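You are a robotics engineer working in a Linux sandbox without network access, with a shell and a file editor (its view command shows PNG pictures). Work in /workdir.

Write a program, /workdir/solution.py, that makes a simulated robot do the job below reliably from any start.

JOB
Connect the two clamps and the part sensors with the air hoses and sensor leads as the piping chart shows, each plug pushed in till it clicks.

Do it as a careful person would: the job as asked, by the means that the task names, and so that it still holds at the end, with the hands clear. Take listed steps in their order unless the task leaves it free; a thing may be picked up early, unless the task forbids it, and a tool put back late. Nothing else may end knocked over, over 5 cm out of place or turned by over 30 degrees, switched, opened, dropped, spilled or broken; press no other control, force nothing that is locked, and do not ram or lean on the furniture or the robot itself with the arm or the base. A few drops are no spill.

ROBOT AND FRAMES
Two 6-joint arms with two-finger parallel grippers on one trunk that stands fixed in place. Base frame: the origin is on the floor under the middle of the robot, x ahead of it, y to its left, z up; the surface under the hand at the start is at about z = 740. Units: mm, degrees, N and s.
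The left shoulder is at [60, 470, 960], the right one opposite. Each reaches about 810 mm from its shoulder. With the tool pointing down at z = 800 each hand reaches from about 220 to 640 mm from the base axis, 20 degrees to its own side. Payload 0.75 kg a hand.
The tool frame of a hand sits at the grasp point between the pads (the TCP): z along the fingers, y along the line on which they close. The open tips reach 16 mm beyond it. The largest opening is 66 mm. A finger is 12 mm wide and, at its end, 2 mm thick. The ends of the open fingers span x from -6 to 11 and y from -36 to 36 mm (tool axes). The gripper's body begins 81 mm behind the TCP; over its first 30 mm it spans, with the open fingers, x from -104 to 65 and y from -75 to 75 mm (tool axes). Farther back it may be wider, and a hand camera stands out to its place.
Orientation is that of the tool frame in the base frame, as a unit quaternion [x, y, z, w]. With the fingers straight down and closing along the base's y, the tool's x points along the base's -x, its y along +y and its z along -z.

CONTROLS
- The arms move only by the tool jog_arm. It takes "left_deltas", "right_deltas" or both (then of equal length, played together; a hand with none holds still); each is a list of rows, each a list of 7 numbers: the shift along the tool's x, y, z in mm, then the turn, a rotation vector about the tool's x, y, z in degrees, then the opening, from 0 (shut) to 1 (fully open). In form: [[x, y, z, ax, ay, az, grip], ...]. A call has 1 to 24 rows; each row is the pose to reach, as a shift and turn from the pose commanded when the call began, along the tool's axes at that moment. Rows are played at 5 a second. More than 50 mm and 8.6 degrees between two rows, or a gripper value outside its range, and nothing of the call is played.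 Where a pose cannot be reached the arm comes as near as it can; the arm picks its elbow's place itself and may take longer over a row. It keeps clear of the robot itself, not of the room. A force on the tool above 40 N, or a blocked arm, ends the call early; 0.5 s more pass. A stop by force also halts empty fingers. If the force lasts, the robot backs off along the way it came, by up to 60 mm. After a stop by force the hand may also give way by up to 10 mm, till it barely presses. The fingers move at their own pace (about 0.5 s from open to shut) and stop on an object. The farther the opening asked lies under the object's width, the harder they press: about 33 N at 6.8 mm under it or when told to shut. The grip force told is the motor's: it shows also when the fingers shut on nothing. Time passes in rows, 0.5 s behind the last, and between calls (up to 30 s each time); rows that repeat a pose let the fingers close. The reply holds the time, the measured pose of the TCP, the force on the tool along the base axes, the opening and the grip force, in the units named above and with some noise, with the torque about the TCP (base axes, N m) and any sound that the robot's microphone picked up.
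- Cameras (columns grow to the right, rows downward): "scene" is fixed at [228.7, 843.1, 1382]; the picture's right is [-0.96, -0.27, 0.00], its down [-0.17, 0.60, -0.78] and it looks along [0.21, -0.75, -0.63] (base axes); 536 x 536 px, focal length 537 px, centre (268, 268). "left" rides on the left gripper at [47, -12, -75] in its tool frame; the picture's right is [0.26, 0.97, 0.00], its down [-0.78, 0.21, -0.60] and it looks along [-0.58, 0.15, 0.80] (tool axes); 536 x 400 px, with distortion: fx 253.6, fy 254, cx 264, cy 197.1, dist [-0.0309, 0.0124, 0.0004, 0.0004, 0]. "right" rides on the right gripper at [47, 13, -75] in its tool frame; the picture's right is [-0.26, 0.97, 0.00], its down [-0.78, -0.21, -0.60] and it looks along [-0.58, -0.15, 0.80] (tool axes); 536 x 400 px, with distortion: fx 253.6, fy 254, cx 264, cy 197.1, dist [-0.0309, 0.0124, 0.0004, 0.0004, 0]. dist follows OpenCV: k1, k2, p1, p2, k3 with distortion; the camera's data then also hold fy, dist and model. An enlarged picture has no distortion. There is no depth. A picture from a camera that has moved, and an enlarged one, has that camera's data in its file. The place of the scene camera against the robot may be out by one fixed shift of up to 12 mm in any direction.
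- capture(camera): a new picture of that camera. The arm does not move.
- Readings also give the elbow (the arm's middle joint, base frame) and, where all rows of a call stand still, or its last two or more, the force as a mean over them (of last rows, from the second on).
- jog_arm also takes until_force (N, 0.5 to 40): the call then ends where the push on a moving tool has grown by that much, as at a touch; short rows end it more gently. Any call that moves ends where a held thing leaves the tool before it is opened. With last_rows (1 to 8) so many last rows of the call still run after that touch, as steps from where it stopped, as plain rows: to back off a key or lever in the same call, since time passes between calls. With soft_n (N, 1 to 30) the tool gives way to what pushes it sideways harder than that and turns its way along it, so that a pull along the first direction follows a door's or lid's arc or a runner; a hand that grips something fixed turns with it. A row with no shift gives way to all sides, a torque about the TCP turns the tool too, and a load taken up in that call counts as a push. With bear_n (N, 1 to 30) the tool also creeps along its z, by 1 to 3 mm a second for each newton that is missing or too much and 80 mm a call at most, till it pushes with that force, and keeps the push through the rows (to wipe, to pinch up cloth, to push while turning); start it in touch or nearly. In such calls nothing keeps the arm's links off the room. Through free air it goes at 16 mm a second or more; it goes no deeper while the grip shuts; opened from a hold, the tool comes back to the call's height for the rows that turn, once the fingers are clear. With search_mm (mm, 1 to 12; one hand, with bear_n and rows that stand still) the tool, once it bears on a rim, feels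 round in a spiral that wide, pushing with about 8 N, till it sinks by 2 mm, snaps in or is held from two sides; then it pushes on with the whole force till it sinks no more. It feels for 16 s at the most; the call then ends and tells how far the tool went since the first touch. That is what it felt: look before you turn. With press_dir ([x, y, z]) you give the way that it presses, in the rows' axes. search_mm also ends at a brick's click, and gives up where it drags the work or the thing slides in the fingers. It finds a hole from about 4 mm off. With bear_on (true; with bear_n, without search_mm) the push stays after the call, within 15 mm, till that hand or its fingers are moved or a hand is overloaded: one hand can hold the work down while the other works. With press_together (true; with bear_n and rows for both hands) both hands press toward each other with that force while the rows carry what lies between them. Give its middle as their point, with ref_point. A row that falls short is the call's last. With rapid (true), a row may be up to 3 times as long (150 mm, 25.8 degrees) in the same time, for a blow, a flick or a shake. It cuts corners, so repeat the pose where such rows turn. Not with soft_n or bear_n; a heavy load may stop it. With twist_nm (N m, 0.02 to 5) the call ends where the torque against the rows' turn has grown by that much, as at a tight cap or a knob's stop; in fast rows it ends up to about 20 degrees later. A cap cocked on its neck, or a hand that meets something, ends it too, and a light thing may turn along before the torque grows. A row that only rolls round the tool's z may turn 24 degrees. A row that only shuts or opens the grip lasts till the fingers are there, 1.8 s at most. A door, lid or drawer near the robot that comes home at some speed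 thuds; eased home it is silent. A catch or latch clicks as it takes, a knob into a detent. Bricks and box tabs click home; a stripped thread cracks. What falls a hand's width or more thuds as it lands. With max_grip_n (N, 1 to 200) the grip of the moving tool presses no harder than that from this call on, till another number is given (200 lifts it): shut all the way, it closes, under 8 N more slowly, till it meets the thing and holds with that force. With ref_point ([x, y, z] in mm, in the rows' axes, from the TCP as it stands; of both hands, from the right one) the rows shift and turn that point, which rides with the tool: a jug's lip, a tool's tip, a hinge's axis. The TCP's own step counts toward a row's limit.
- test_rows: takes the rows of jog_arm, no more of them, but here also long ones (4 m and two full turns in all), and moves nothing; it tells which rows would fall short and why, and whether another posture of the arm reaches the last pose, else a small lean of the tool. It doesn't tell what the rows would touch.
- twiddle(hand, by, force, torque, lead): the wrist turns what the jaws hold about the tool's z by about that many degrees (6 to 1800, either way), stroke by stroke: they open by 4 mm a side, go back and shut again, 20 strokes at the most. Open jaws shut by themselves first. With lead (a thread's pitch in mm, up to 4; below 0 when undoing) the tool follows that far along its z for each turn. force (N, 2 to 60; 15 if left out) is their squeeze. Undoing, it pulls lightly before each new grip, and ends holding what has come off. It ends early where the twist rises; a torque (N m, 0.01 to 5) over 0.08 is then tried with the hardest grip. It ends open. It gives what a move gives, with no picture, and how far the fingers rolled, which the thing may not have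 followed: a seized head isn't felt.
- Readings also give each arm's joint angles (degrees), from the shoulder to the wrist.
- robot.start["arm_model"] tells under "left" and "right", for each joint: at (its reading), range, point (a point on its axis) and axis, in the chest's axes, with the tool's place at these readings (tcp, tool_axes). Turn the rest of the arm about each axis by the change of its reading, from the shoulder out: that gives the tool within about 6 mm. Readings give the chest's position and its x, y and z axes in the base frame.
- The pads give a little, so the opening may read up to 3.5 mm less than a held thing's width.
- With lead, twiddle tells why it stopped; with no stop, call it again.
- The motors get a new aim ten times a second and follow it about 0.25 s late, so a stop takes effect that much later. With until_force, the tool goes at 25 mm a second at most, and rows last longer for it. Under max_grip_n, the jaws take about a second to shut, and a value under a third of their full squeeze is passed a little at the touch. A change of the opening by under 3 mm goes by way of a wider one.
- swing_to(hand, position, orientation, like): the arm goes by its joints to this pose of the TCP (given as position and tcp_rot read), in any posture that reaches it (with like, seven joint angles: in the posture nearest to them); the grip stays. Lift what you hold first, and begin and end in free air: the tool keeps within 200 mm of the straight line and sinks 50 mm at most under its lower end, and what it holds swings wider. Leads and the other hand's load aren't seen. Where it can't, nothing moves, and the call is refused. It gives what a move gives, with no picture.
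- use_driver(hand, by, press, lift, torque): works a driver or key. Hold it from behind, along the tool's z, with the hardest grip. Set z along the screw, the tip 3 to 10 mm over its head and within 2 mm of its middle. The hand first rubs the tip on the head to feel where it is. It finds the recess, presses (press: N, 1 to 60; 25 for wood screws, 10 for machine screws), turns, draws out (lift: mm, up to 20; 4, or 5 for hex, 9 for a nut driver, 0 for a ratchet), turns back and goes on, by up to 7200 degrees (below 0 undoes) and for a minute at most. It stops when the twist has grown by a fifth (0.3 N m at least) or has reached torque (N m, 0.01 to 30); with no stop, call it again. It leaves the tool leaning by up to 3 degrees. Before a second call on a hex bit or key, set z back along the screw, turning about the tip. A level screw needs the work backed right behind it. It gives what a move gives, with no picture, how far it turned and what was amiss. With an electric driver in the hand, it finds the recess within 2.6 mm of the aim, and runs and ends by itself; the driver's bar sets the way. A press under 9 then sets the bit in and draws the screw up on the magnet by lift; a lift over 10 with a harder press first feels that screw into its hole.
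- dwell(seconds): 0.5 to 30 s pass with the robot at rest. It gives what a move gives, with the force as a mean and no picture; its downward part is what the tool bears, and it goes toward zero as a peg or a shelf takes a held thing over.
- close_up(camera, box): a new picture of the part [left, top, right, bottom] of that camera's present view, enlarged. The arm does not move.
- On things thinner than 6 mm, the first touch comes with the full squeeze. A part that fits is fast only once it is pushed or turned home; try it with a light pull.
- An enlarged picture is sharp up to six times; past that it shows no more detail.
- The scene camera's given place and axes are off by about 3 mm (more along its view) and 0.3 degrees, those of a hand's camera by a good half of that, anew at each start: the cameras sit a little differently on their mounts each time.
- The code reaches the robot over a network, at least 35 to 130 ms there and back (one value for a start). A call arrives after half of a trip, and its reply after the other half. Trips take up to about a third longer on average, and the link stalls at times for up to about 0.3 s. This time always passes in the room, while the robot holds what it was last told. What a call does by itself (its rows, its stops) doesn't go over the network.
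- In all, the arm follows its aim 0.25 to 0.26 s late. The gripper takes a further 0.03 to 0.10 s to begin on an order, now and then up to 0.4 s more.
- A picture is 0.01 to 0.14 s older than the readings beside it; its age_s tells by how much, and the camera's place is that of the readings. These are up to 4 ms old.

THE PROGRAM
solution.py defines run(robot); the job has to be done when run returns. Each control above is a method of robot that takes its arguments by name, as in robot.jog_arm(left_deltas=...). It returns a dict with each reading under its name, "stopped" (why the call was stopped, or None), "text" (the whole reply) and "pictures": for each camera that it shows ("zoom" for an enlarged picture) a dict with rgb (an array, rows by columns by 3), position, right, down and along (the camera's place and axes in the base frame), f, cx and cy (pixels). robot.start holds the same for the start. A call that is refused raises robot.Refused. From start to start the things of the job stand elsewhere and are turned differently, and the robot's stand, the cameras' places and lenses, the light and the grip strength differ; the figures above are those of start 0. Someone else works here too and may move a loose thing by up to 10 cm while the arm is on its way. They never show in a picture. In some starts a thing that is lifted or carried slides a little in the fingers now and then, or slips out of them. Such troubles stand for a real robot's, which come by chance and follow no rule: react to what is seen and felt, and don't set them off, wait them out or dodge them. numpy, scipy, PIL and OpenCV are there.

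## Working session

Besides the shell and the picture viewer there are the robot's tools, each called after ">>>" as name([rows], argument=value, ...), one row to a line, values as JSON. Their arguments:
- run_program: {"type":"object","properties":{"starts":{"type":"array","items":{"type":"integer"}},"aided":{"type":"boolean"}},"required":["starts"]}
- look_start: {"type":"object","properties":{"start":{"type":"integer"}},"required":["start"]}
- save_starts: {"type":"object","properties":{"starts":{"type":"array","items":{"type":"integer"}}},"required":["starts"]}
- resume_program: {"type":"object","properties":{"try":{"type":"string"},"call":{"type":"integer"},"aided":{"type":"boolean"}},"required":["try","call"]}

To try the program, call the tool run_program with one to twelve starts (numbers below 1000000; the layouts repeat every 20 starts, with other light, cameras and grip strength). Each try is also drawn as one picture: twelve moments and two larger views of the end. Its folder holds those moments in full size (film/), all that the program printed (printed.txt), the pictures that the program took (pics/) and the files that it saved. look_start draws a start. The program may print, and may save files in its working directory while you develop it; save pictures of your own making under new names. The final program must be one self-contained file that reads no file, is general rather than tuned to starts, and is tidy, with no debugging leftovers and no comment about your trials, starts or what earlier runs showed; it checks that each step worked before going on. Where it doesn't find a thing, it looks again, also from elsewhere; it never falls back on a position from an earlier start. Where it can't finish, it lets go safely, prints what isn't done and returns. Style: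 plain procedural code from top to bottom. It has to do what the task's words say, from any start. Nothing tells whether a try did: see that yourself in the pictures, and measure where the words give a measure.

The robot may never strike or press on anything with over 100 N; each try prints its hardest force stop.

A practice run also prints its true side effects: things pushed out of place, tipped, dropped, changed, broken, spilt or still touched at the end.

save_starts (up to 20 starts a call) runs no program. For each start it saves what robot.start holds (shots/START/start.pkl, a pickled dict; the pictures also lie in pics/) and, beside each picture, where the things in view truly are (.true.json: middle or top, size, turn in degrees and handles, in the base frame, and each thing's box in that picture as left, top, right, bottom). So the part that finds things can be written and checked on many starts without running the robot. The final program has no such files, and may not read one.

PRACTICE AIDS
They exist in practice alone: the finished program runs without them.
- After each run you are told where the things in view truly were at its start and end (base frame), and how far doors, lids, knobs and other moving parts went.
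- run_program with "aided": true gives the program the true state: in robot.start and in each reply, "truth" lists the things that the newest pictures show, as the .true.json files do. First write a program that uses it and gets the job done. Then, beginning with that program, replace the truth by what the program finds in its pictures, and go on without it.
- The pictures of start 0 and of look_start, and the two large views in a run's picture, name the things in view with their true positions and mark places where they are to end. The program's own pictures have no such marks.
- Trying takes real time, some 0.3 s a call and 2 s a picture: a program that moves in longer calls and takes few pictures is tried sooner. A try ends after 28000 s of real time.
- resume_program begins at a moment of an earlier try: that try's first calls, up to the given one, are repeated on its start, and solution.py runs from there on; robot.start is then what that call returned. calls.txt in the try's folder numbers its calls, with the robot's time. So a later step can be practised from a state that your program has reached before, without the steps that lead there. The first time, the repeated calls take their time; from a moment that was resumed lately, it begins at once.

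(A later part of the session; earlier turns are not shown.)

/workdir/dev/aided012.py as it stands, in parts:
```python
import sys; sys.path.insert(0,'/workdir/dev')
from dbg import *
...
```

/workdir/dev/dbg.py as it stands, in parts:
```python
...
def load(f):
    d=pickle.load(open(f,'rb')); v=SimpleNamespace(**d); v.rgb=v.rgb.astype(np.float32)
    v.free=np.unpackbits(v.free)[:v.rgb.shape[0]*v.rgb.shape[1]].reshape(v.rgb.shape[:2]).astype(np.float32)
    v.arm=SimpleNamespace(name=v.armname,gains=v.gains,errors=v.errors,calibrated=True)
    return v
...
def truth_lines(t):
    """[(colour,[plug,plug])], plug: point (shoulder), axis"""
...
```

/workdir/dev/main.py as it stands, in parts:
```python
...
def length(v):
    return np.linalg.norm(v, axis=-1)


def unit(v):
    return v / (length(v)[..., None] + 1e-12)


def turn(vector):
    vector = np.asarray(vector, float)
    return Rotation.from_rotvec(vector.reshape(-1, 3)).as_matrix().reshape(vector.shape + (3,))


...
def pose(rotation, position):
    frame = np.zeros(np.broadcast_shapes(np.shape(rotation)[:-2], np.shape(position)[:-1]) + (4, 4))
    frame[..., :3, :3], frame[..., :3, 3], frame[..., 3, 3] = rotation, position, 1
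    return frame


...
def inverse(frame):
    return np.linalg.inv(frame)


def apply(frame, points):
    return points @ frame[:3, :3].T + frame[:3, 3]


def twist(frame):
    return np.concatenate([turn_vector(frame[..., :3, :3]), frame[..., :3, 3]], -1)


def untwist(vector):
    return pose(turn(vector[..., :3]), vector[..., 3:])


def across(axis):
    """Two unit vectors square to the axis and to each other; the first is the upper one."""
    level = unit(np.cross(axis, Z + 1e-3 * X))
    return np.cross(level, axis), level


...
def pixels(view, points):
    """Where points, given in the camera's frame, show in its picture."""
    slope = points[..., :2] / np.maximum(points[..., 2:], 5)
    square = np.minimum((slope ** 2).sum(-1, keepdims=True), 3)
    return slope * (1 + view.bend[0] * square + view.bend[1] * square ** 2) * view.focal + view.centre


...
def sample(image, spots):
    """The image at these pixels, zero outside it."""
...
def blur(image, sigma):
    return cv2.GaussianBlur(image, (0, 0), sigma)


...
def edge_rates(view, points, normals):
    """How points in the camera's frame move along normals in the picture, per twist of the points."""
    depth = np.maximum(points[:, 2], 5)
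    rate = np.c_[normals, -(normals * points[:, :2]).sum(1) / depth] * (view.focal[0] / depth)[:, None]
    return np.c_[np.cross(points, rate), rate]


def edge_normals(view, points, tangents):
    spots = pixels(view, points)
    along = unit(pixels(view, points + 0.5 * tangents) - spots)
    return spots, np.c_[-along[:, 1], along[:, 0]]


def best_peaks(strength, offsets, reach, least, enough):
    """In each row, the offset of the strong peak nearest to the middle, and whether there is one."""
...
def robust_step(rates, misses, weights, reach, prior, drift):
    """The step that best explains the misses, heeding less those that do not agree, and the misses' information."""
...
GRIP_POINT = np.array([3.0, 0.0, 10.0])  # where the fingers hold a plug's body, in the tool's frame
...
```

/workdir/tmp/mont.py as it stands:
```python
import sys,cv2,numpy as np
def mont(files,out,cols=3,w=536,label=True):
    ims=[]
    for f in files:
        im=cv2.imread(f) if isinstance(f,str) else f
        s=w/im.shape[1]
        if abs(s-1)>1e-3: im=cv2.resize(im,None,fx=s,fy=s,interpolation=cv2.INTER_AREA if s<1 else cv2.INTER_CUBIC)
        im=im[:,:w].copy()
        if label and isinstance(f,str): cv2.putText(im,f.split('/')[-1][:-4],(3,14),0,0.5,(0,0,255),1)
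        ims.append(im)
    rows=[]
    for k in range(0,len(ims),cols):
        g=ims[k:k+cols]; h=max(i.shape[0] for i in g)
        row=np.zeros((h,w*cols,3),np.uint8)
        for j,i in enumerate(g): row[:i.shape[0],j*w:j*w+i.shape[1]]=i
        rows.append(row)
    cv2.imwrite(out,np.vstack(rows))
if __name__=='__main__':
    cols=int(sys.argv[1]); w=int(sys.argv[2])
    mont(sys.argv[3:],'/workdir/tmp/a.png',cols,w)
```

View /workdir/tmp/a.png

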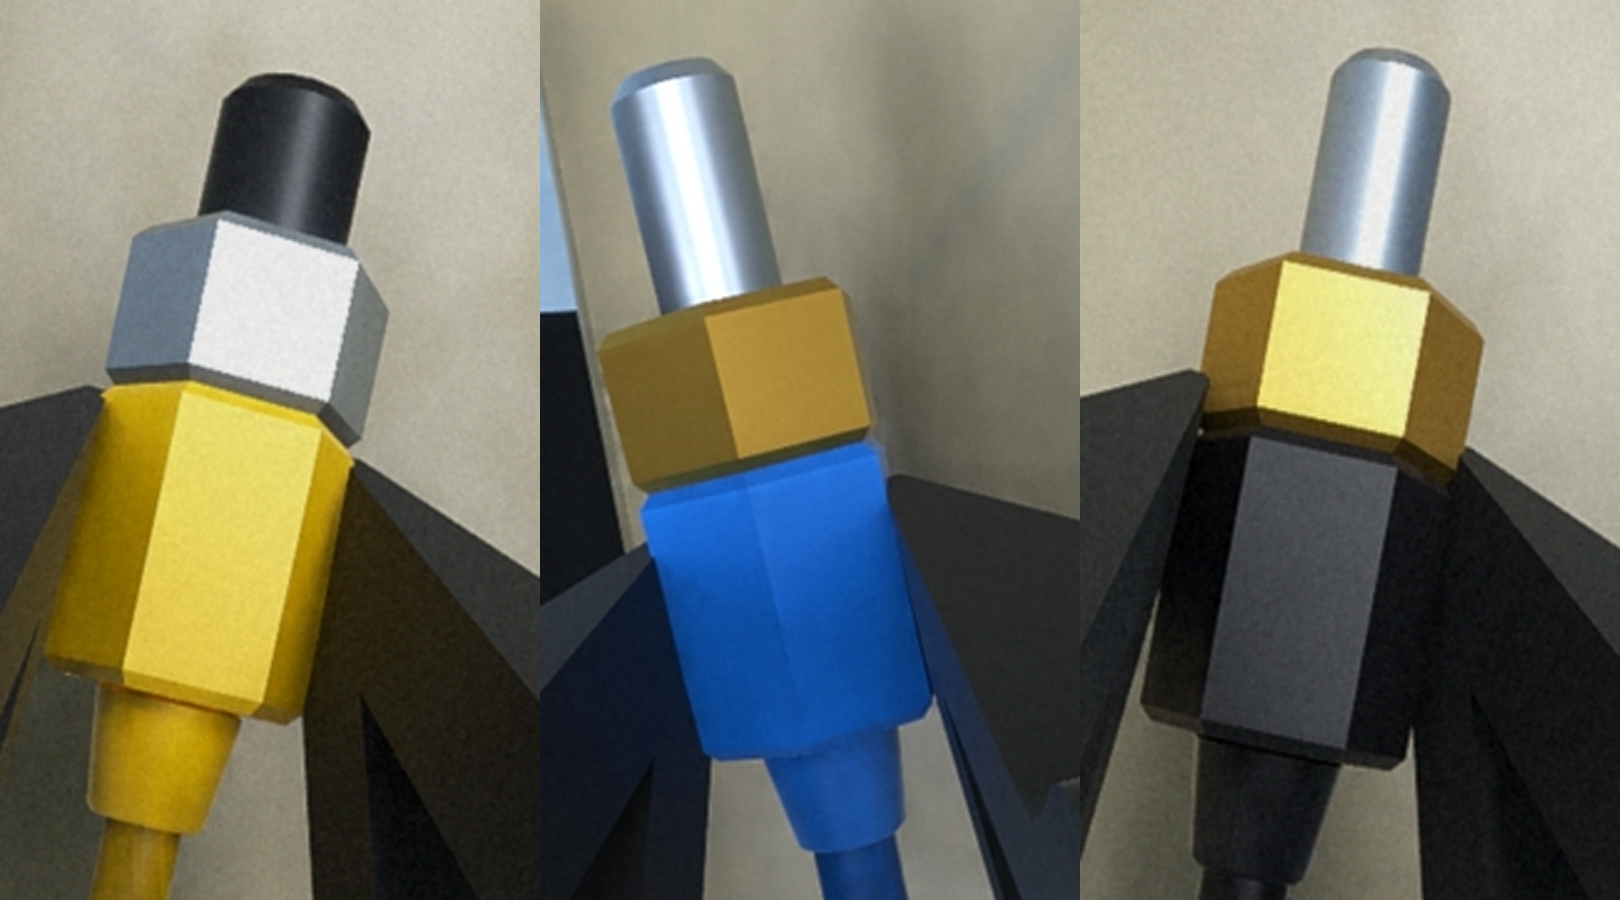

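```bash
cd /workdir; cat > dev/dims.py <<'E'
import sys; sys.path.insert(0,'/workdir/dev'); sys.path.insert(0,'/workdir/tmp')
from dbg import *
import glob
from mont import mont
def turned_edges(sides, rings, spacing=1.6):
    """Edges of a convex turned or hexagonal part given by rings (height, radius), from top to bottom"""
    angles = np.arange(sides + 1) * 2 * np.pi / sides
    spokes = np.c_[np.cos(angles), np.sin(angles), 0 * angles]
    corners = np.array([spokes * radius + height * Z for height, radius in rings])
    faces = [[Z] * sides, *unit(np.cross(corners[1:, :-1] - corners[:-1, :-1], np.diff(corners[1:], axis=1))), [-Z] * sides]
    rows = []
    for ring in range(len(rings)):
        for side in range(sides):
            ends = [(corners[ring, side + 1], faces[ring][side], 1)]
            if ring + 1 < len(rings):
                ends.append((corners[ring + 1, side], faces[ring + 1][side - 1], sides == 6))
            for end, face, sharp in ends:
                way = end - corners[ring, side]
                count = NUM(length(way) / spacing)
                rows += [np.r_[corners[ring, side] + way * (k + 0.5) / count, unit(way), faces[ring + 1][side], face, sharp] for k in range(count)]
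    return np.array(rows)
FIX=[None,0]
def NUM(x):
    if FIX[0] is None: return int(x+0.75)
    if isinstance(FIX[0],list) and FIX[1]<0: FIX[0].append(int(x+0.75)); return FIX[0][-1]
    FIX[1]+=1; return FIX[0][FIX[1]-1]
names='stem rs cs cr nut Rn c cr2 body Rb boot r0 r1'.split()
def mesh(d):
    stem,rs,cs,cr,nut,Rn,c,cr2,body,Rb,boot,r0,r1=d
    a=turned_edges(48,[(stem,rs-cr),(stem-cs,rs),(0.01,rs)]); a=a[a[:,2]>0.5]
    b=turned_edges(6,[(0,Rn-cr2),(-c,Rn),(-nut+c,Rn),(-nut,Rn-cr2)])
    e=turned_edges(6,[(-nut,Rb-cr2),(-nut-c,Rb),(-body+c,Rb),(-body,Rb-cr2)]); e=e[e[:,2]<-nut-0.01]
    f=turned_edges(48,[(-body,r0),(-boot,r1)]); f=f[f[:,2]<-body-0.01]
    return np.vstack([a,b,e,f])
def mesh(d):
    stem,rs,cs,cr,nut,Rn,c,cr2,body,Rb,boot,r0,r1=d
    a=turned_edges(48,[(stem,rs-cr),(stem-cs,rs),(0.01,rs)],0.6)
    a=a[(a[:,2]>0.5)]
    b=turned_edges(6,[(0,Rn-cr2),(-c,Rn),(-nut+c,Rn),(-nut,Rn-cr2)],1.0)
    e=turned_edges(6,[(-nut,Rb-cr2),(-nut-c,Rb),(-body+c,Rb),(-body,Rb-cr2)],1.0); e=e[e[:,2]<-nut-0.01]
    f=turned_edges(48,[(-body,r0),(-boot,r1)],1.0); f=f[f[:,2]<-body-0.01]
    return np.vstack([a,b,e,f])
def visible(E,eye,body):
    to=eye-E[:,:3]; fa=(to*E[:,6:9]).sum(1)>0; fb=(to*E[:,9:12]).sum(1)>0
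    vis=np.where(E[:,12]>0,fa|fb,fa^fb)
    r=length(E[:,:2]); w=to/length(to[:,:2])[:,None]; b=(E[:,:2]*w[:,:2]).sum(1)
    t=-b+np.sqrt(np.maximum(0,b*b+8.6**2-r*r)); out=E[:,2]+t*w[:,2]
    hid=(r<6)&(np.minimum(out,E[:,2])<0)&(np.maximum(out,E[:,2])>-body)
    return vis&~hid
def measure(view,img,E,placed,reach):
    seen=apply(placed,E[:,:3]); spots,normals=edge_normals(view,seen,E[:,3:6]@placed[:3,:3].T)
    offsets=np.arange(-reach-2,reach+3)
    pr=sample(img,spots[:,None]+offsets[:,None]*normals[:,None])
    st=length(pr[:,2:]-pr[:,:-2])/(pr.mean((1,2))[:,None]+30)
    misses,found=best_peaks(st,offsets[1:-1],reach,0.08,0.3)
    h,w=img.shape[:2]; found&=(spots>4).all(1)&(spots[:,0]<w-5)&(spots[:,1]<h-5)
    r=edge_rates(view,seen,normals)[:,3:]@placed[:3,:3]
    return misses,found,np.c_[np.cross(E[:,:3],r),r],spots,normals
def track(view,img,E,body,placed,reaches,spread=(0.15,0.15,0.2,4,4,4)):
    first=placed; prior=np.diag(np.array(spread)**-2.0)
    for reach in reaches:
        e=E[visible(E,inverse(placed)[:3,3],body)]
        misses,found,rates,_,_=measure(view,img,e,placed,reach)
        step,info=robust_step(rates,misses,found,reach,prior,twist(inverse(first)@placed))
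        placed=placed@untwist(step)
    return placed,(found&(np.abs(misses-rates@step)<0.7)).sum()/len(e)
def frame(point,axis,roll):
    up,lev=across(axis); x=np.cos(roll)*up+np.sin(roll)*lev
    return pose(np.stack([x,np.cross(axis,x),axis],1),point)
def draw(view,E,body,placed,k=2):
    im=cv2.resize(view.rgb[:,:,::-1].astype(np.uint8),None,fx=k,fy=k,interpolation=cv2.INTER_CUBIC)
    e=E[visible(E,inverse(placed)[:3,3],body)]
    for s in pixels(view,apply(placed,e[:,:3])): cv2.circle(im,tuple((((s+0.5)*k-0.5)*16).round().astype(int).tolist()),14,(0,0,255),-1,cv2.LINE_AA,4)
    return im
D={'hose':np.array([14,3.9,1,1,10,9.2,0.7,0.8,29,9.0,37,4.8,3.6]),'sensor':np.array([12,4.75,1.2,1.2,10,8.8,0.7,0.8,27,8.8,35,4.5,3.4])}
if __name__=='__main__':
    out=[]; ims=[]
    EE={k:mesh(d) for k,d in D.items()}
    for f in sorted(glob.glob('/workdir/runs/012_*/v*.pkl')):
        v=load(f)
        if not v.tag.startswith(('held','pre')): continue
        c=v.tag.split()[1]; kind='sensor' if c=='yellow' else 'hose'; E=EE[kind]; body=D[kind][8]
        ps=[p for cc,l in truth_lines(v.truth) if cc==c for p in l]
        if not ps: continue
        p=min(ps,key=lambda p:length(p.point-apply(v.tool,GRIP_POINT)))
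        if length(p.point-apply(v.tool,GRIP_POINT))>80: continue
        img=blur(v.rgb,0.8); soft=blur(v.rgb,2); best=(0,None)
        # coarse
        P0=inverse(v.pose)@frame(p.point,p.axis,0); cands=[]
        for roll in np.radians(np.arange(0,60,15)):
            P=inverse(v.pose)@frame(p.point,p.axis,roll); e=E[visible(E,inverse(P)[:3,3],body)][::2]
            spots,n=edge_normals(v,apply(P,e[:,:3]),e[:,3:6]@P[:3,:3].T)
            sh=np.mgrid[-45:46:3,-45:46:3].reshape(2,-1).T; m=spots[:,None]+sh
            sc=np.minimum(length(sample(soft,m+2*n[:,None])-sample(soft,m-2*n[:,None])),40).mean(0)
            for i in np.argsort(-sc)[:3]:
                Q=P.copy(); Q[:2,3]+=sh[i]*P[2,3]/v.focal[0]; cands.append(Q)
        fits=[track(v,img,E,body,Q,(10,8,6,4,3,2,2)) for Q in cands]; P,s=max(fits,key=lambda a:a[1])
        W=v.pose@P; print(f[-20:],v.tag,round(s,2),(W[:3,3]-p.point).round(1),np.degrees(np.arccos(W[:3,2]@p.axis)).round(1))
        out.append((f,kind,P,s)); ims.append(draw(v,E,body,P,1))
    pickle.dump(out,open('/workdir/tmp/plugfits.pkl','wb')); mont(ims,'/workdir/tmp/a.png',6,300)
E
time timeout 500 python3 dev/dims.py
```

```text
/012_start0/v013.pkl pre yellow 0.44 [-7.1  1.4  0.9] 2.4
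/012_start0/v014.pkl held yellow 0.41 [-7.   0.5  2. ] 1.4
/012_start0/v032.pkl pre blue 0.49 [-6.2  2.5  0.5] 1.5
/012_start0/v035.pkl pre blue 0.6 [-7.8  3.  -1.4] 2.7
/012_start0/v036.pkl held blue 0.47 [-6.3  1.9  0.6] 3.1
/012_start0/v048.pkl pre black 0.5 [-5.5  1.1  0.5] 0.5
/012_start0/v049.pkl held black 0.47 [-5.9  1.  -0.7] 1.9
/012_start0/v060.pkl pre black 0.47 [-3.6  1.3 -3.3] 1.6
/012_start0/v061.pkl held black 0.45 [-3.2  2.1 -2.2] 3.0
012_start10/v013.pkl pre yellow 0.42 [-4.1 -2.4  2.8] 2.6
012_start10/v014.pkl held yellow 0.28 [-4.9 -5.2 -0.6] 1.3
012_start10/v028.pkl pre yellow 0.49 [-5.  -3.7  5.7] 2.2
012_start10/v029.pkl held yellow 0.37 [-5.1 -4.4  5.7] 1.0
012_start10/v034.pkl pre blue 0.47 [-5.6 -1.3 -0.4] 2.1
012_start10/v035.pkl held blue 0.45 [-4.4 -1.9  0.7] 1.6
012_start10/v047.pkl pre blue 0.42 [-8.1  1.7 -0.2] 2.9
012_start10/v048.pkl held blue 0.28 [-6.9  1.3  1.6] 2.6
012_start10/v051.pkl pre black 0.45 [-4.6 -2.4  1.5] 2.8
012_start10/v052.pkl held black 0.45 [-5.  -2.4  2.3] 1.7
/012_start5/v013.pkl pre yellow 0.43 [-0.5  0.9  2. ] 2.1
/012_start5/v014.pkl held yellow 0.32 [-0.9  0.5  1.7] 5.2
/012_start5/v028.pkl pre yellow 0.53 [2.2 3.2 3.6] 1.7
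/012_start5/v029.pkl held yellow 0.43 [1.  4.5 4. ] 2.6
/012_start5/v043.pkl pre blue 0.54 [-0.8  2.1  1.8] 2.9
/012_start5/v046.pkl pre blue 0.42 [ 2.7  5.2 -3.2] 2.1
/012_start5/v047.pkl held blue 0.5 [ 3.5  4.7 -1.8] 2.3
/012_start5/v058.pkl pre blue 0.43 [ 3.2  3.9 -1.5] 2.0
/012_start5/v059.pkl held blue 0.49 [2.5 3.8 0.8] 1.7
/012_start5/v066.pkl pre black 0.46 [-1.4  2.5  0.9] 3.4
/012_start5/v067.pkl held black 0.45 [-0.5  3.7  2.8] 1.9
real	0m6.775s
user	0m6.335s
sys	0m0.570s
```

View /workdir/tmp/a.png

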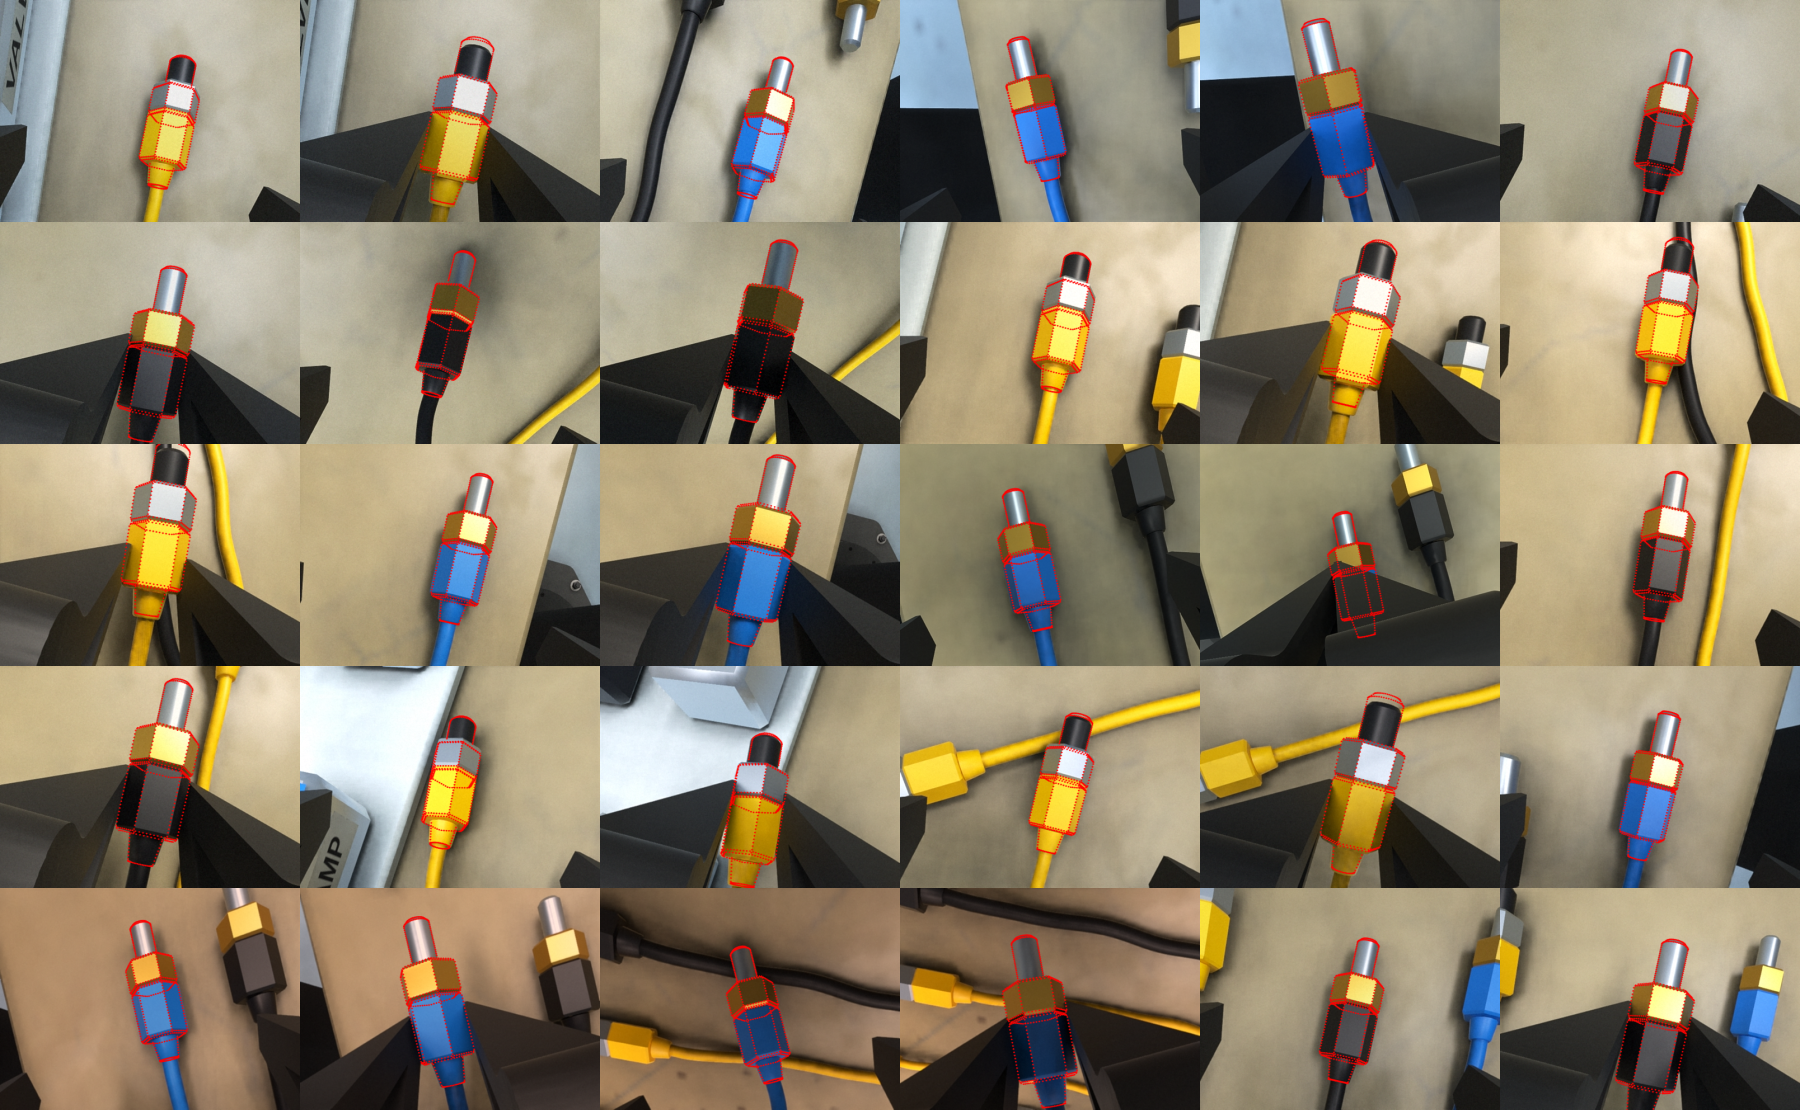

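```bash
cd /workdir; cat > dev/dims2.py <<'E'
import dims
from dims import *
def mesh(d):
    stem,rs,cs,cr,nut,Rn,c,cr2,body,Rb,boot,r0,r1=d
    a=turned_edges(48,[(stem,rs-cr),(stem-cs,rs),(0.01,rs)],0.6)
    b=turned_edges(6,[(0,Rn-cr2),(-c,Rn),(-nut+c,Rn),(-nut,(Rn+Rb)/2-cr2),(-nut-c,Rb),(-body+c,Rb),(-body,Rb-cr2)],1.0)
    f=turned_edges(48,[(-body,r0),(-boot,r1)],1.0)
    return np.vstack([a[a[:,2]>0.02],b,f[f[:,2]<-body-0.001]])
fits=pickle.load(open('/workdir/tmp/plugfits.pkl','rb')); ims=[]
for kind in D:
    d=D[kind].astype(float)
    if kind=='sensor': d=np.array([12,4.75,1.0,1.0,9.3,8.8,0.7,0.8,26,8.8,34,4.5,3.4])
    items=[[load(f),P] for f,k,P,s in fits if k==kind and 'start10/v048' not in f]
    for it in items: it.append(blur(it[0].rgb,0.7))
    for reach in (10,8,8,6,6,5,4,4,3,3,2,2,2):
        dims.FIX[:]=[[],-1]; E=mesh(d); counts=dims.FIX[0]; dE=[]
        for i in range(len(d)):
            dims.FIX[:]=[counts,0]; e=d.copy(); e[i]+=1e-4; dE.append((mesh(e)[:,:3]-E[:,:3])/1e-4)
        dE=np.array(dE); H=np.zeros((13,13)); g=np.zeros(13); sc=[]
        for it in items:
            v,P,img=it; P,s=track(v,img,E,d[8],P,(reach,reach)); it[1]=P; sc.append(s)
            vis=visible(E,inverse(P)[:3,3],d[8]); m,found,rates,_,_=measure(v,img,E[vis],P,reach)
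            B=np.einsum('knj,nj->nk',dE[:,vis],rates[:,3:]); w=found/(1+(m/max(reach/3,0.7))**2)**2
            A=rates; AA=A.T@(A*w[:,None]); AB=A.T@(B*w[:,None]); S_=np.linalg.solve(AA,AB)
            H+=B.T@(B*w[:,None])-AB.T@S_; g+=B.T@(w*m)-S_.T@(A.T@(w*m))
        gauge=np.zeros(13); gauge[[0,10]]=1; L=50 if kind=='hose' else 46
        H+=1e6*np.outer(gauge,gauge)+np.eye(13); g+=1e6*gauge*(L-d@gauge)
        d=d+np.linalg.solve(H,g)
    print(kind,{n:round(x,2) for n,x in zip(names,d)},np.round(sc,2).tolist())
    for it in items[:4:]: 
        im=draw(it[0],E,d[8],it[1],3); c=(pixels(it[0],apply(it[1],np.array([0,0,-10.])))*3).astype(int)
        ims.append(cv2.getRectSubPix(im,(560,1000),tuple(map(float,c))))
    pickle.dump((d,[it[1] for it in items]),open(f'/workdir/tmp/dims_{kind}.pkl','wb'))
mont([ims[i] for i in (1,2,4,5)],'/workdir/tmp/a.png',4,450)
E
cd dev; time timeout 500 python3 dims2.py
```

```text
hose {'stem': np.float64(14.04), 'rs': np.float64(3.97), 'cs': np.float64(1.23), 'cr': np.float64(1.08), 'nut': np.float64(10.0), 'Rn': np.float64(9.01), 'c': np.float64(0.87), 'cr2': np.float64(0.94), 'body': np.float64(28.01), 'Rb': np.float64(9.02), 'boot': np.float64(35.96), 'r0': np.float64(5.02), 'r1': np.float64(3.66)} [0.73, 0.8, 0.78, 0.74, 0.8, 0.69, 0.72, 0.8, 0.84, 0.68, 0.77, 0.81, 0.84, 0.79, 0.77, 0.7, 0.81, 0.76, 0.77]
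sensor {'stem': np.float64(9.91), 'rs': np.float64(4.92), 'cs': np.float64(0.42), 'cr': np.float64(0.82), 'nut': np.float64(10.0), 'Rn': np.float64(8.84), 'c': np.float64(0.72), 'cr2': np.float64(1.06), 'body': np.float64(28.08), 'Rb': np.float64(8.85), 'boot': np.float64(36.09), 'r0': np.float64(5.13), 'r1': np.float64(3.65)} [0.69, 0.67, 0.69, 0.67, 0.7, 0.67, 0.62, 0.52, 0.72, 0.64]
real	0m14.896s
user	0m14.896s
sys	0m0.178s
```

View /workdir/tmp/a.png

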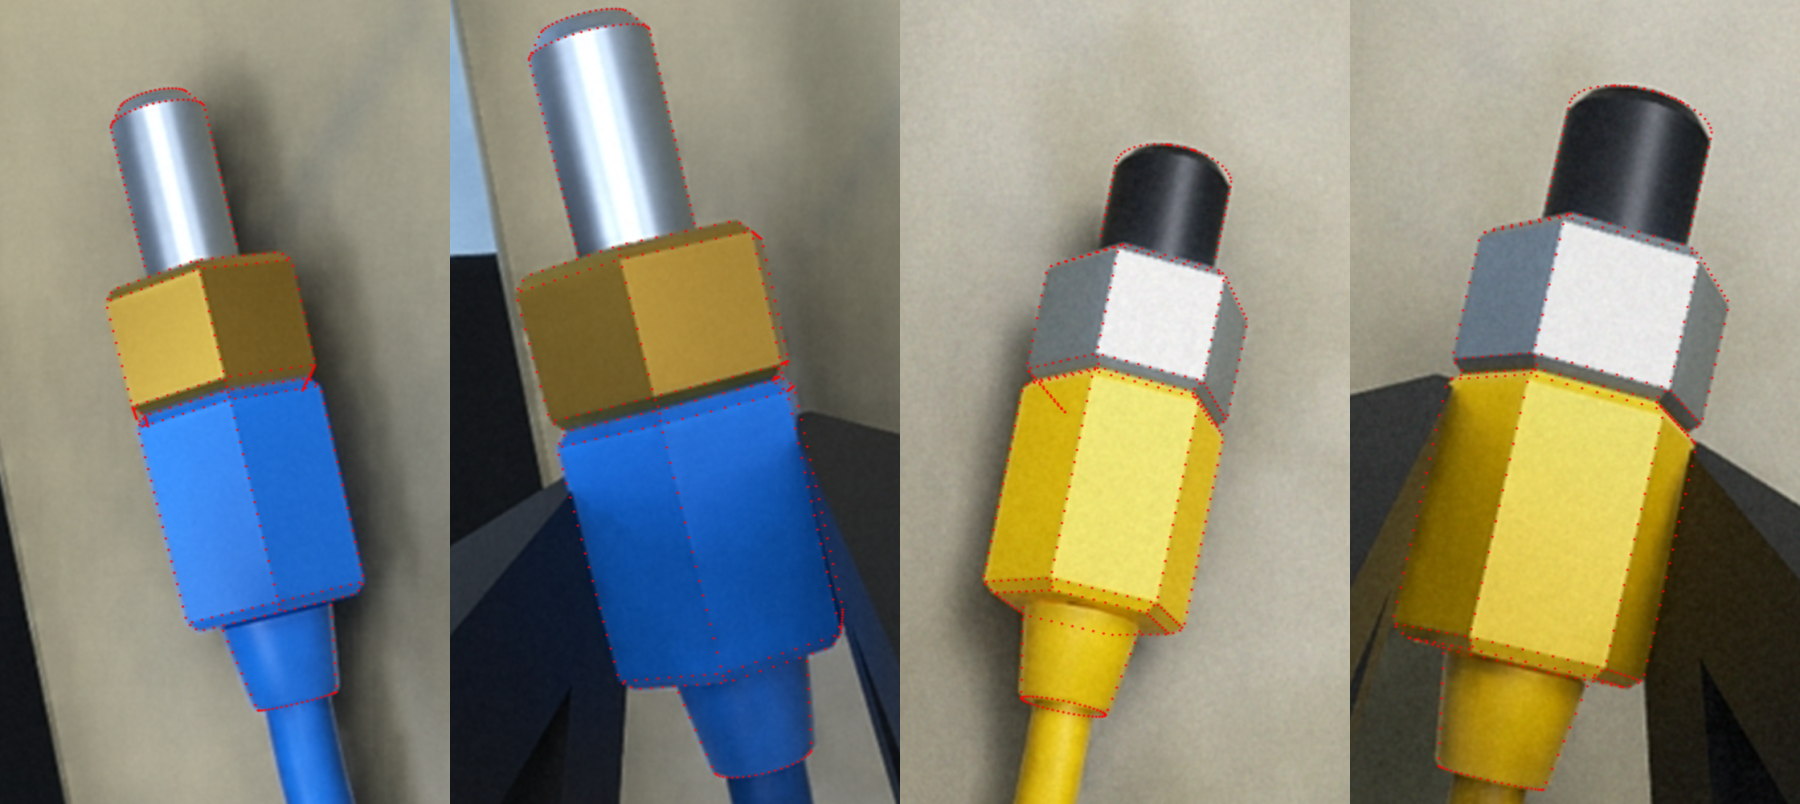

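```bash
cd /workdir; python3 - <<'E'
import sys,glob; sys.path.insert(0,'dev'); sys.path.insert(0,'tmp')
from dbg import *
from mont import mont
ims=[]
for f in sorted(glob.glob('runs/012_*/v*.pkl')):
    v=load(f)
    if v.tag.startswith('low') or v.tag.startswith('after') or v.tag.startswith('in'):
        im=v.rgb[:300,100:440,::-1].astype(np.uint8).copy(); cv2.putText(im,f[9:-4]+v.tag,(3,290),0,0.5,(0,0,255),1)
        if v.tag.startswith('low'): ims.append(im)
print(len(ims)); mont(ims[::2]+ims[-1:],'tmp/a.png',5,360)
E
```

```text
29
```

View /workdir/tmp/a.png

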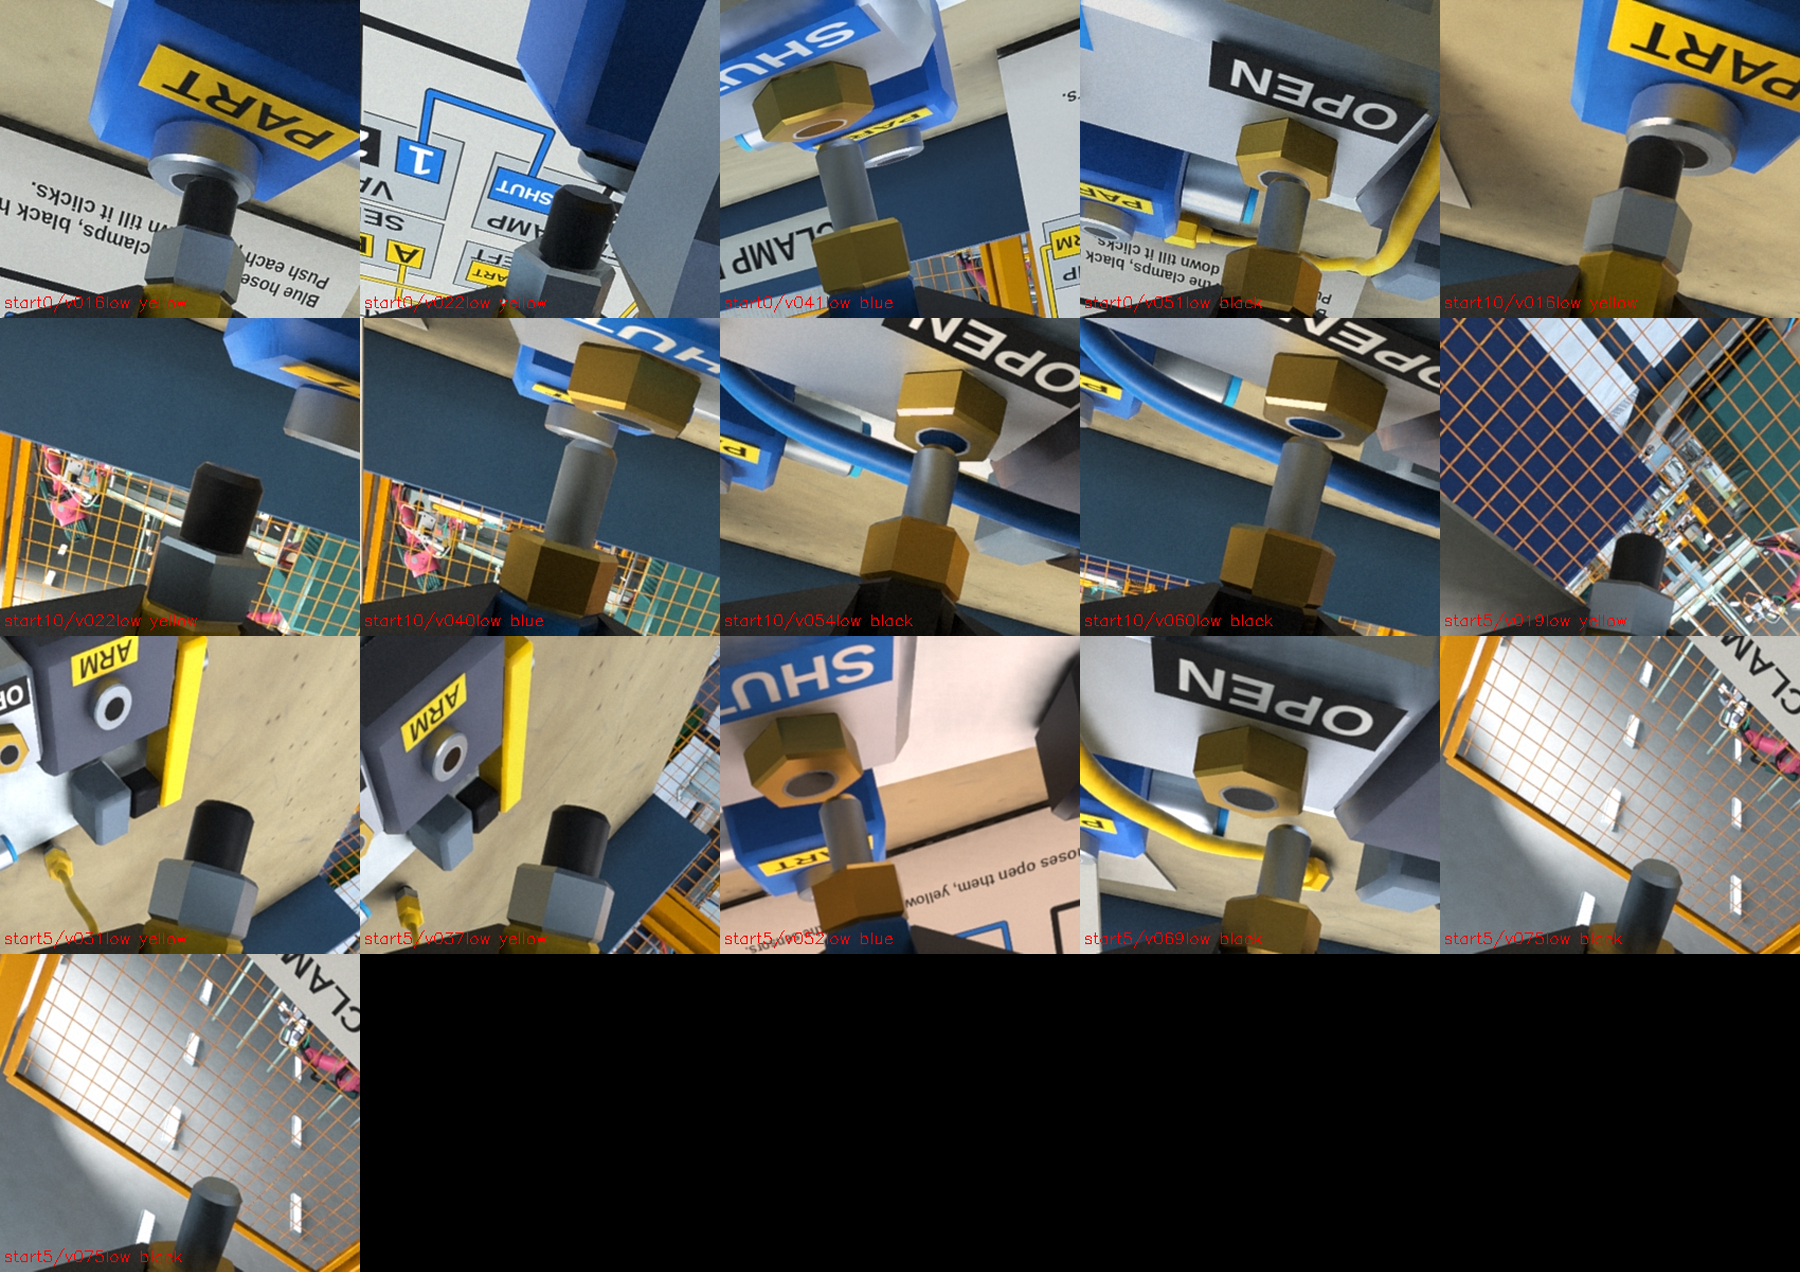

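```bash
cd /workdir; cat > dev/dims3.py <<'E'
import dims
from dims import *
names='R c cr h hole ring lx lz lw ll roll'.split()
def flat(points,tangents): return np.c_[points,tangents,np.tile(np.r_[Z,Z,1],(len(points),1))]
def mesh(d,sides,small=False):
    R,c,cr,h,hole,ring,lx,lz,lw,ll,roll=d
    a=turned_edges(sides,[(0,R-cr),(-c,R),(-h,R)],1.0)
    Rz=turn(roll*Z)
    for k in (0,3,6,9): a[:,k:k+3]=a[:,k:k+3]@Rz.T
    s=turn(np.arange(32)[:,None]*np.pi/16*Z)@X; parts=[a,flat(s*hole,np.cross(Z,s))]
    if sides==6: parts.append(flat(s*ring,np.cross(Z,s)))
    for sign in (-1,1):
        t=np.linspace(-0.9,0.9,24)[:,None]; parts.append(flat(np.array([lx+sign*lw,0,lz])+t*ll*Y,np.tile(Y,(24,1))))
        t=np.linspace(-0.8,0.8,10)[:,None]; parts.append(flat(np.array([lx,sign*ll,lz])+t*lw*X,np.tile(X,(10,1))))
    return np.vstack(parts)
def visible(E,eye,body):
    to=eye-E[:,:3]; fa=(to*E[:,6:9]).sum(1)>0; fb=(to*E[:,9:12]).sum(1)>0
    return np.where(E[:,12]>0,fa|fb,fa^fb)
dims.visible=visible
D={6:np.array([10.5,0.8,0.8,7,4.32,5,-18,-7,6,17,0]),48:np.array([9.5,0.8,0.8,7,5.18,5,-18,-7,6,17,0])}
if __name__=='__main__':
  ims=[]
  for sides,d in D.items():
    E=mesh(d,sides); items=[]
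    for f in sorted(glob.glob('/workdir/runs/012_*/v*.pkl')):
        v=load(f)
        if not v.tag.startswith(('low','hover','in')) or (v.tag.split()[1]=='yellow')!=(sides==48): continue
        tip=apply(v.tool,np.array([30,0,27.])); name=min(SOCKETS,key=lambda n:length(apply(v.plate,np.r_[SOCKETS[n],52])-tip))
        P=inverse(v.pose)@v.plate@pose(np.eye(3),np.r_[SOCKETS[name],52.]); eye=inverse(P)[:3,3]
        if length(eye)>170 or eye[2]<20 or len(name)==1: continue
        img=blur(v.rgb,0.7); soft=blur(v.rgb,2)
        e=E[visible(E,eye,0)]; spots,n=edge_normals(v,apply(P,e[:,:3]),e[:,3:6]@P[:3,:3].T)
        sh=np.mgrid[-45:46:3,-45:46:3].reshape(2,-1).T; m=spots[:,None]+sh; ok=sample(cv2.erode(np.ones(soft.shape[:2],np.float32),np.ones((9,9)),borderValue=0),m)
        sc=(np.minimum(length(sample(soft,m+2*n[:,None])-sample(soft,m-2*n[:,None])),40)*ok).mean(0); fits=[]
        for i in np.argsort(-sc)[:6]:
            Q=P.copy(); Q[:2,3]+=sh[i]*P[2,3]/v.focal[0]; fits.append(track(v,img,E,0,Q,(10,8,6,4,3,2,2),(0.02,0.02,0.02,4,4,4)))
        Q,s=max(fits,key=lambda a:a[1]); t=twist(inverse(P)@Q); print(f[-20:],v.tag,name,round(s,2),np.degrees(t[:3]),t[3:])
        if s>0.25: items.append([v,Q,img,f,name])
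    for reach in (10,8,8,6,6,5,4,4,3,3,2,2,2):
        dims.FIX[:]=[[],-1]; E=mesh(d,sides); counts=dims.FIX[0]; dE=[]; K=len(d)
        for i in range(K):
            dims.FIX[:]=[counts,0]; e=d.copy(); e[i]+=1e-4; dE.append((mesh(e,sides)[:,:3]-E[:,:3])/1e-4)
        dims.FIX[:]=[None,0]
        dE=np.array(dE); H=np.zeros((K,K)); g=np.zeros(K); sc=[]
        for it in items:
            v,P,img=it[:3]; P,s=track(v,img,E,0,P,(reach,reach),(0.02,0.02,0.02,4,4,4)); it[1]=P; sc.append(s)
            vis=visible(E,inverse(P)[:3,3],0); m,found,rates,_,_=measure(v,img,E[vis],P,reach)
            B=np.einsum('knj,nj->nk',dE[:,vis],rates[:,3:]); w=found/(1+(m/max(reach/3,0.7))**2)**2
            A=rates; AA=A.T@(A*w[:,None])+np.diag([1e3]*3+[0.1]*3); AB=A.T@(B*w[:,None]); S_=np.linalg.solve(AA,AB)
            H+=B.T@(B*w[:,None])-AB.T@S_; g+=B.T@(w*m)-S_.T@(A.T@(w*m))
        H+=np.eye(K); H[9,9]+=1e7
        if sides==48: H[10,10]+=1e7
        d=d+np.linalg.solve(H,g)
    print(sides,{n:round(float(x),2) for n,x in zip(names,d)},np.round(sc,2).tolist())
    for it in items[1::len(items)//4][:4]:
        im=draw(it[0],E,0,it[1],3); c=(pixels(it[0],apply(it[1],np.array([-6,0,-4.])))*3).astype(int)
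        ims.append(cv2.getRectSubPix(im,(800,600),tuple(map(float,c))))
  mont(ims,'/workdir/tmp/a.png',3,600)
E
cd dev; time timeout 500 python3 dims3.py | tail -70 | cut -c1-330
```

```text
/012_start0/v037.pkl hover blue right SHUT 0.26 [ 0.3 -0.3 -0.1] [-0.1  0.   0. ]
/012_start0/v038.pkl low blue right SHUT 0.45 [0.1 0.2 0.1] [ 0.6  0.2 -0.4]
/012_start0/v044.pkl low blue right SHUT 0.44 [0.2 0.1 0. ] [-0.1  0.  -0.3]
/012_start0/v050.pkl hover black left OPEN 0.3 [ 0.1 -0.2 -0.1] [-0.6 -0.3  0.2]
/012_start0/v051.pkl low black left OPEN 0.37 [-0.3  0.  -0.5] [-0.1 -0.4 -0.3]
/012_start0/v052.pkl in black left OPEN 0.35 [-0.3  0.2 -0.5] [ 0.2 -0.3 -0.5]
/012_start0/v053.pkl hover black left OPEN 0.38 [-0.2  0.3 -0.4] [-0.1 -0.  -0.2]
/012_start0/v054.pkl low black left OPEN 0.43 [-0.1  0.4 -0. ] [-0.2 -0.1 -0.4]
012_start10/v036.pkl hover blue left SHUT 0.14 [ 0.  -0.2  0.2] [-0.5  2.2 -4. ]
012_start10/v037.pkl low blue left SHUT 0.36 [0.5 0.3 0.2] [-1.8  1.9 -3.2]
012_start10/v039.pkl hover blue left SHUT 0.4 [0.5 0.3 0.3] [-1.7  1.9 -3.5]
012_start10/v053.pkl hover black left OPEN 0.12 [-0.1  0.1 -0.1] [0.6 3.8 4.9]
012_start10/v054.pkl low black left OPEN 0.35 [ 0.1  0.2 -0.3] [-2.6  1.4 -2.7]
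012_start10/v056.pkl hover black left OPEN 0.34 [ 0.3  0.4 -0.1] [-2.   1.5 -3.1]
012_start10/v057.pkl low black left OPEN 0.34 [0.3 0.1 0.1] [-2.8  1.2 -2.5]
012_start10/v058.pkl in black left OPEN 0.33 [0.5 0.1 0.6] [-1.9  1.8 -2.7]
012_start10/v059.pkl hover black left OPEN 0.36 [0.5 0.2 0.4] [-2.1  1.5 -2.6]
/012_start5/v048.pkl hover blue right SHUT 0.39 [-0.2 -0.1 -0.4] [ 0.1 -0.1 -0.3]
/012_start5/v049.pkl low blue right SHUT 0.33 [ 0.1 -0.  -0. ] [ 0.9 -0.5 -0.5]
/012_start5/v050.pkl in blue right SHUT 0.43 [-0.3  1.5 -1.2] [-2.7  0.2  0.8]
/012_start5/v051.pkl hover blue right SHUT 0.42 [0.4 0.5 0.6] [-1.1  0.1  0.3]
/012_start5/v052.pkl low blue right SHUT 0.41 [ 0.   0.1 -0.2] [ 1.1 -0.3 -0.5]
/012_start5/v068.pkl hover black left OPEN 0.28 [ 0.  -0.5  0.4] [-0.2 -0.   0.1]
/012_start5/v069.pkl low black left OPEN 0.41 [0.2 0.7 0.4] [-0.8 -0.5 -0.2]
/012_start5/v070.pkl in black left OPEN 0.43 [0.1 0.6 0.1] [-0.8 -0.8 -0.2]
/012_start5/v071.pkl hover black left OPEN 0.46 [ 0.   0.3 -0. ] [ 0.1  0.  -0.3]
6 {'R': 10.49, 'c': 1.02, 'cr': 0.28, 'h': 7.01, 'hole': 4.42, 'ring': 4.42, 'lx': -17.99, 'lz': -6.83, 'lw': 5.86, 'll': 17.0, 'roll': 0.25} [0.36, 0.67, 0.65, 0.59, 0.66, 0.53, 0.6, 0.7, 0.69, 0.63, 0.68, 0.6, 0.71, 0.53, 0.63, 0.7, 0.66, 0.7, 0.73, 0.74, 0.6, 0.64, 0.67, 0.74]
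/012_start0/v015.pkl hover yellow left PART 0.33 [-0.  -0.3 -0.2] [-8.4 -3.2  4.8]
/012_start0/v016.pkl low yellow left PART 0.47 [-0.4 -0.1 -0.6] [-0.4 -1.2  0.1]
/012_start0/v017.pkl in yellow left PART 0.41 [-0.4  0.1 -0.7] [ 0.  -1.5 -0.4]
/012_start0/v018.pkl hover yellow left PART 0.44 [-0.4  0.1 -0.9] [-0.3 -1.7 -0.3]
/012_start0/v019.pkl low yellow left PART 0.54 [-0.2  0.  -0.4] [-0.4 -1.2 -0.1]
012_start10/v015.pkl hover yellow left PART 0.29 [-0.6 -0.3  0.8] [-5.5  0.   1.5]
012_start10/v016.pkl low yellow left PART 0.44 [-0.1 -2.2 -0.1] [ 3.2  3.1 -4.3]
012_start10/v017.pkl in yellow left PART 0.44 [ 0.6 -0.2  1.1] [-1.3  1.1 -1.6]
012_start10/v018.pkl hover yellow left PART 0.5 [-0.1 -2.  -0.2] [ 3.4  3.1 -4. ]
/012_start5/v015.pkl hover yellow left PART 0.42 [ 0.3 -0.3  0.3] [-1.3 -1.   0.3]
/012_start5/v016.pkl low yellow left PART 0.52 [-0.3 -3.1 -0.8] [ 5.2 -2.5 -3.4]
/012_start5/v017.pkl in yellow left PART 0.41 [-0.2 -0.1 -0.6] [-1.2 -1.7 -0.2]
/012_start5/v018.pkl hover yellow left PART 0.53 [ 0.  -2.8 -0.3] [ 4.5 -2.7 -3.1]
/012_start5/v020.pkl in yellow left PART 0.0 [0. 0. 0.] [-3.4 -0.  13.8]
/012_start5/v021.pkl hover yellow left PART 0.0 [ 0.  0. -0.] [-3.3 -0.2 13.9]
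/012_start5/v022.pkl low yellow left PART 0.52 [-0.2 -1.8 -0.6] [ 5.4 -2.9 -2.1]
/012_start5/v030.pkl hover yellow left ARM 0.25 [-0.1  0.5 -0. ] [-6.8 -2.8  1.7]
/012_start5/v034.pkl low yellow left ARM 0.38 [ 0.2 -2.1  0.4] [ 2.  -1.  -2.8]
/012_start5/v036.pkl hover yellow left ARM 0.43 [-0.5 -1.2 -0.8] [ 1.5  2.1 -2.6]
48 {'R': 9.87, 'c': 0.58, 'cr': 0.67, 'h': 7.24, 'hole': 5.52, 'ring': 5.0, 'lx': -17.85, 'lz': -7.37, 'lw': 6.27, 'll': 17.0, 'roll': 0.0} [0.47, 0.63, 0.55, 0.6, 0.62, 0.49, 0.43, 0.46, 0.42, 0.58, 0.44, 0.63, 0.46, 0.45, 0.37, 0.57]
real	0m7.760s
user	0m7.677s
sys	0m0.346s
```

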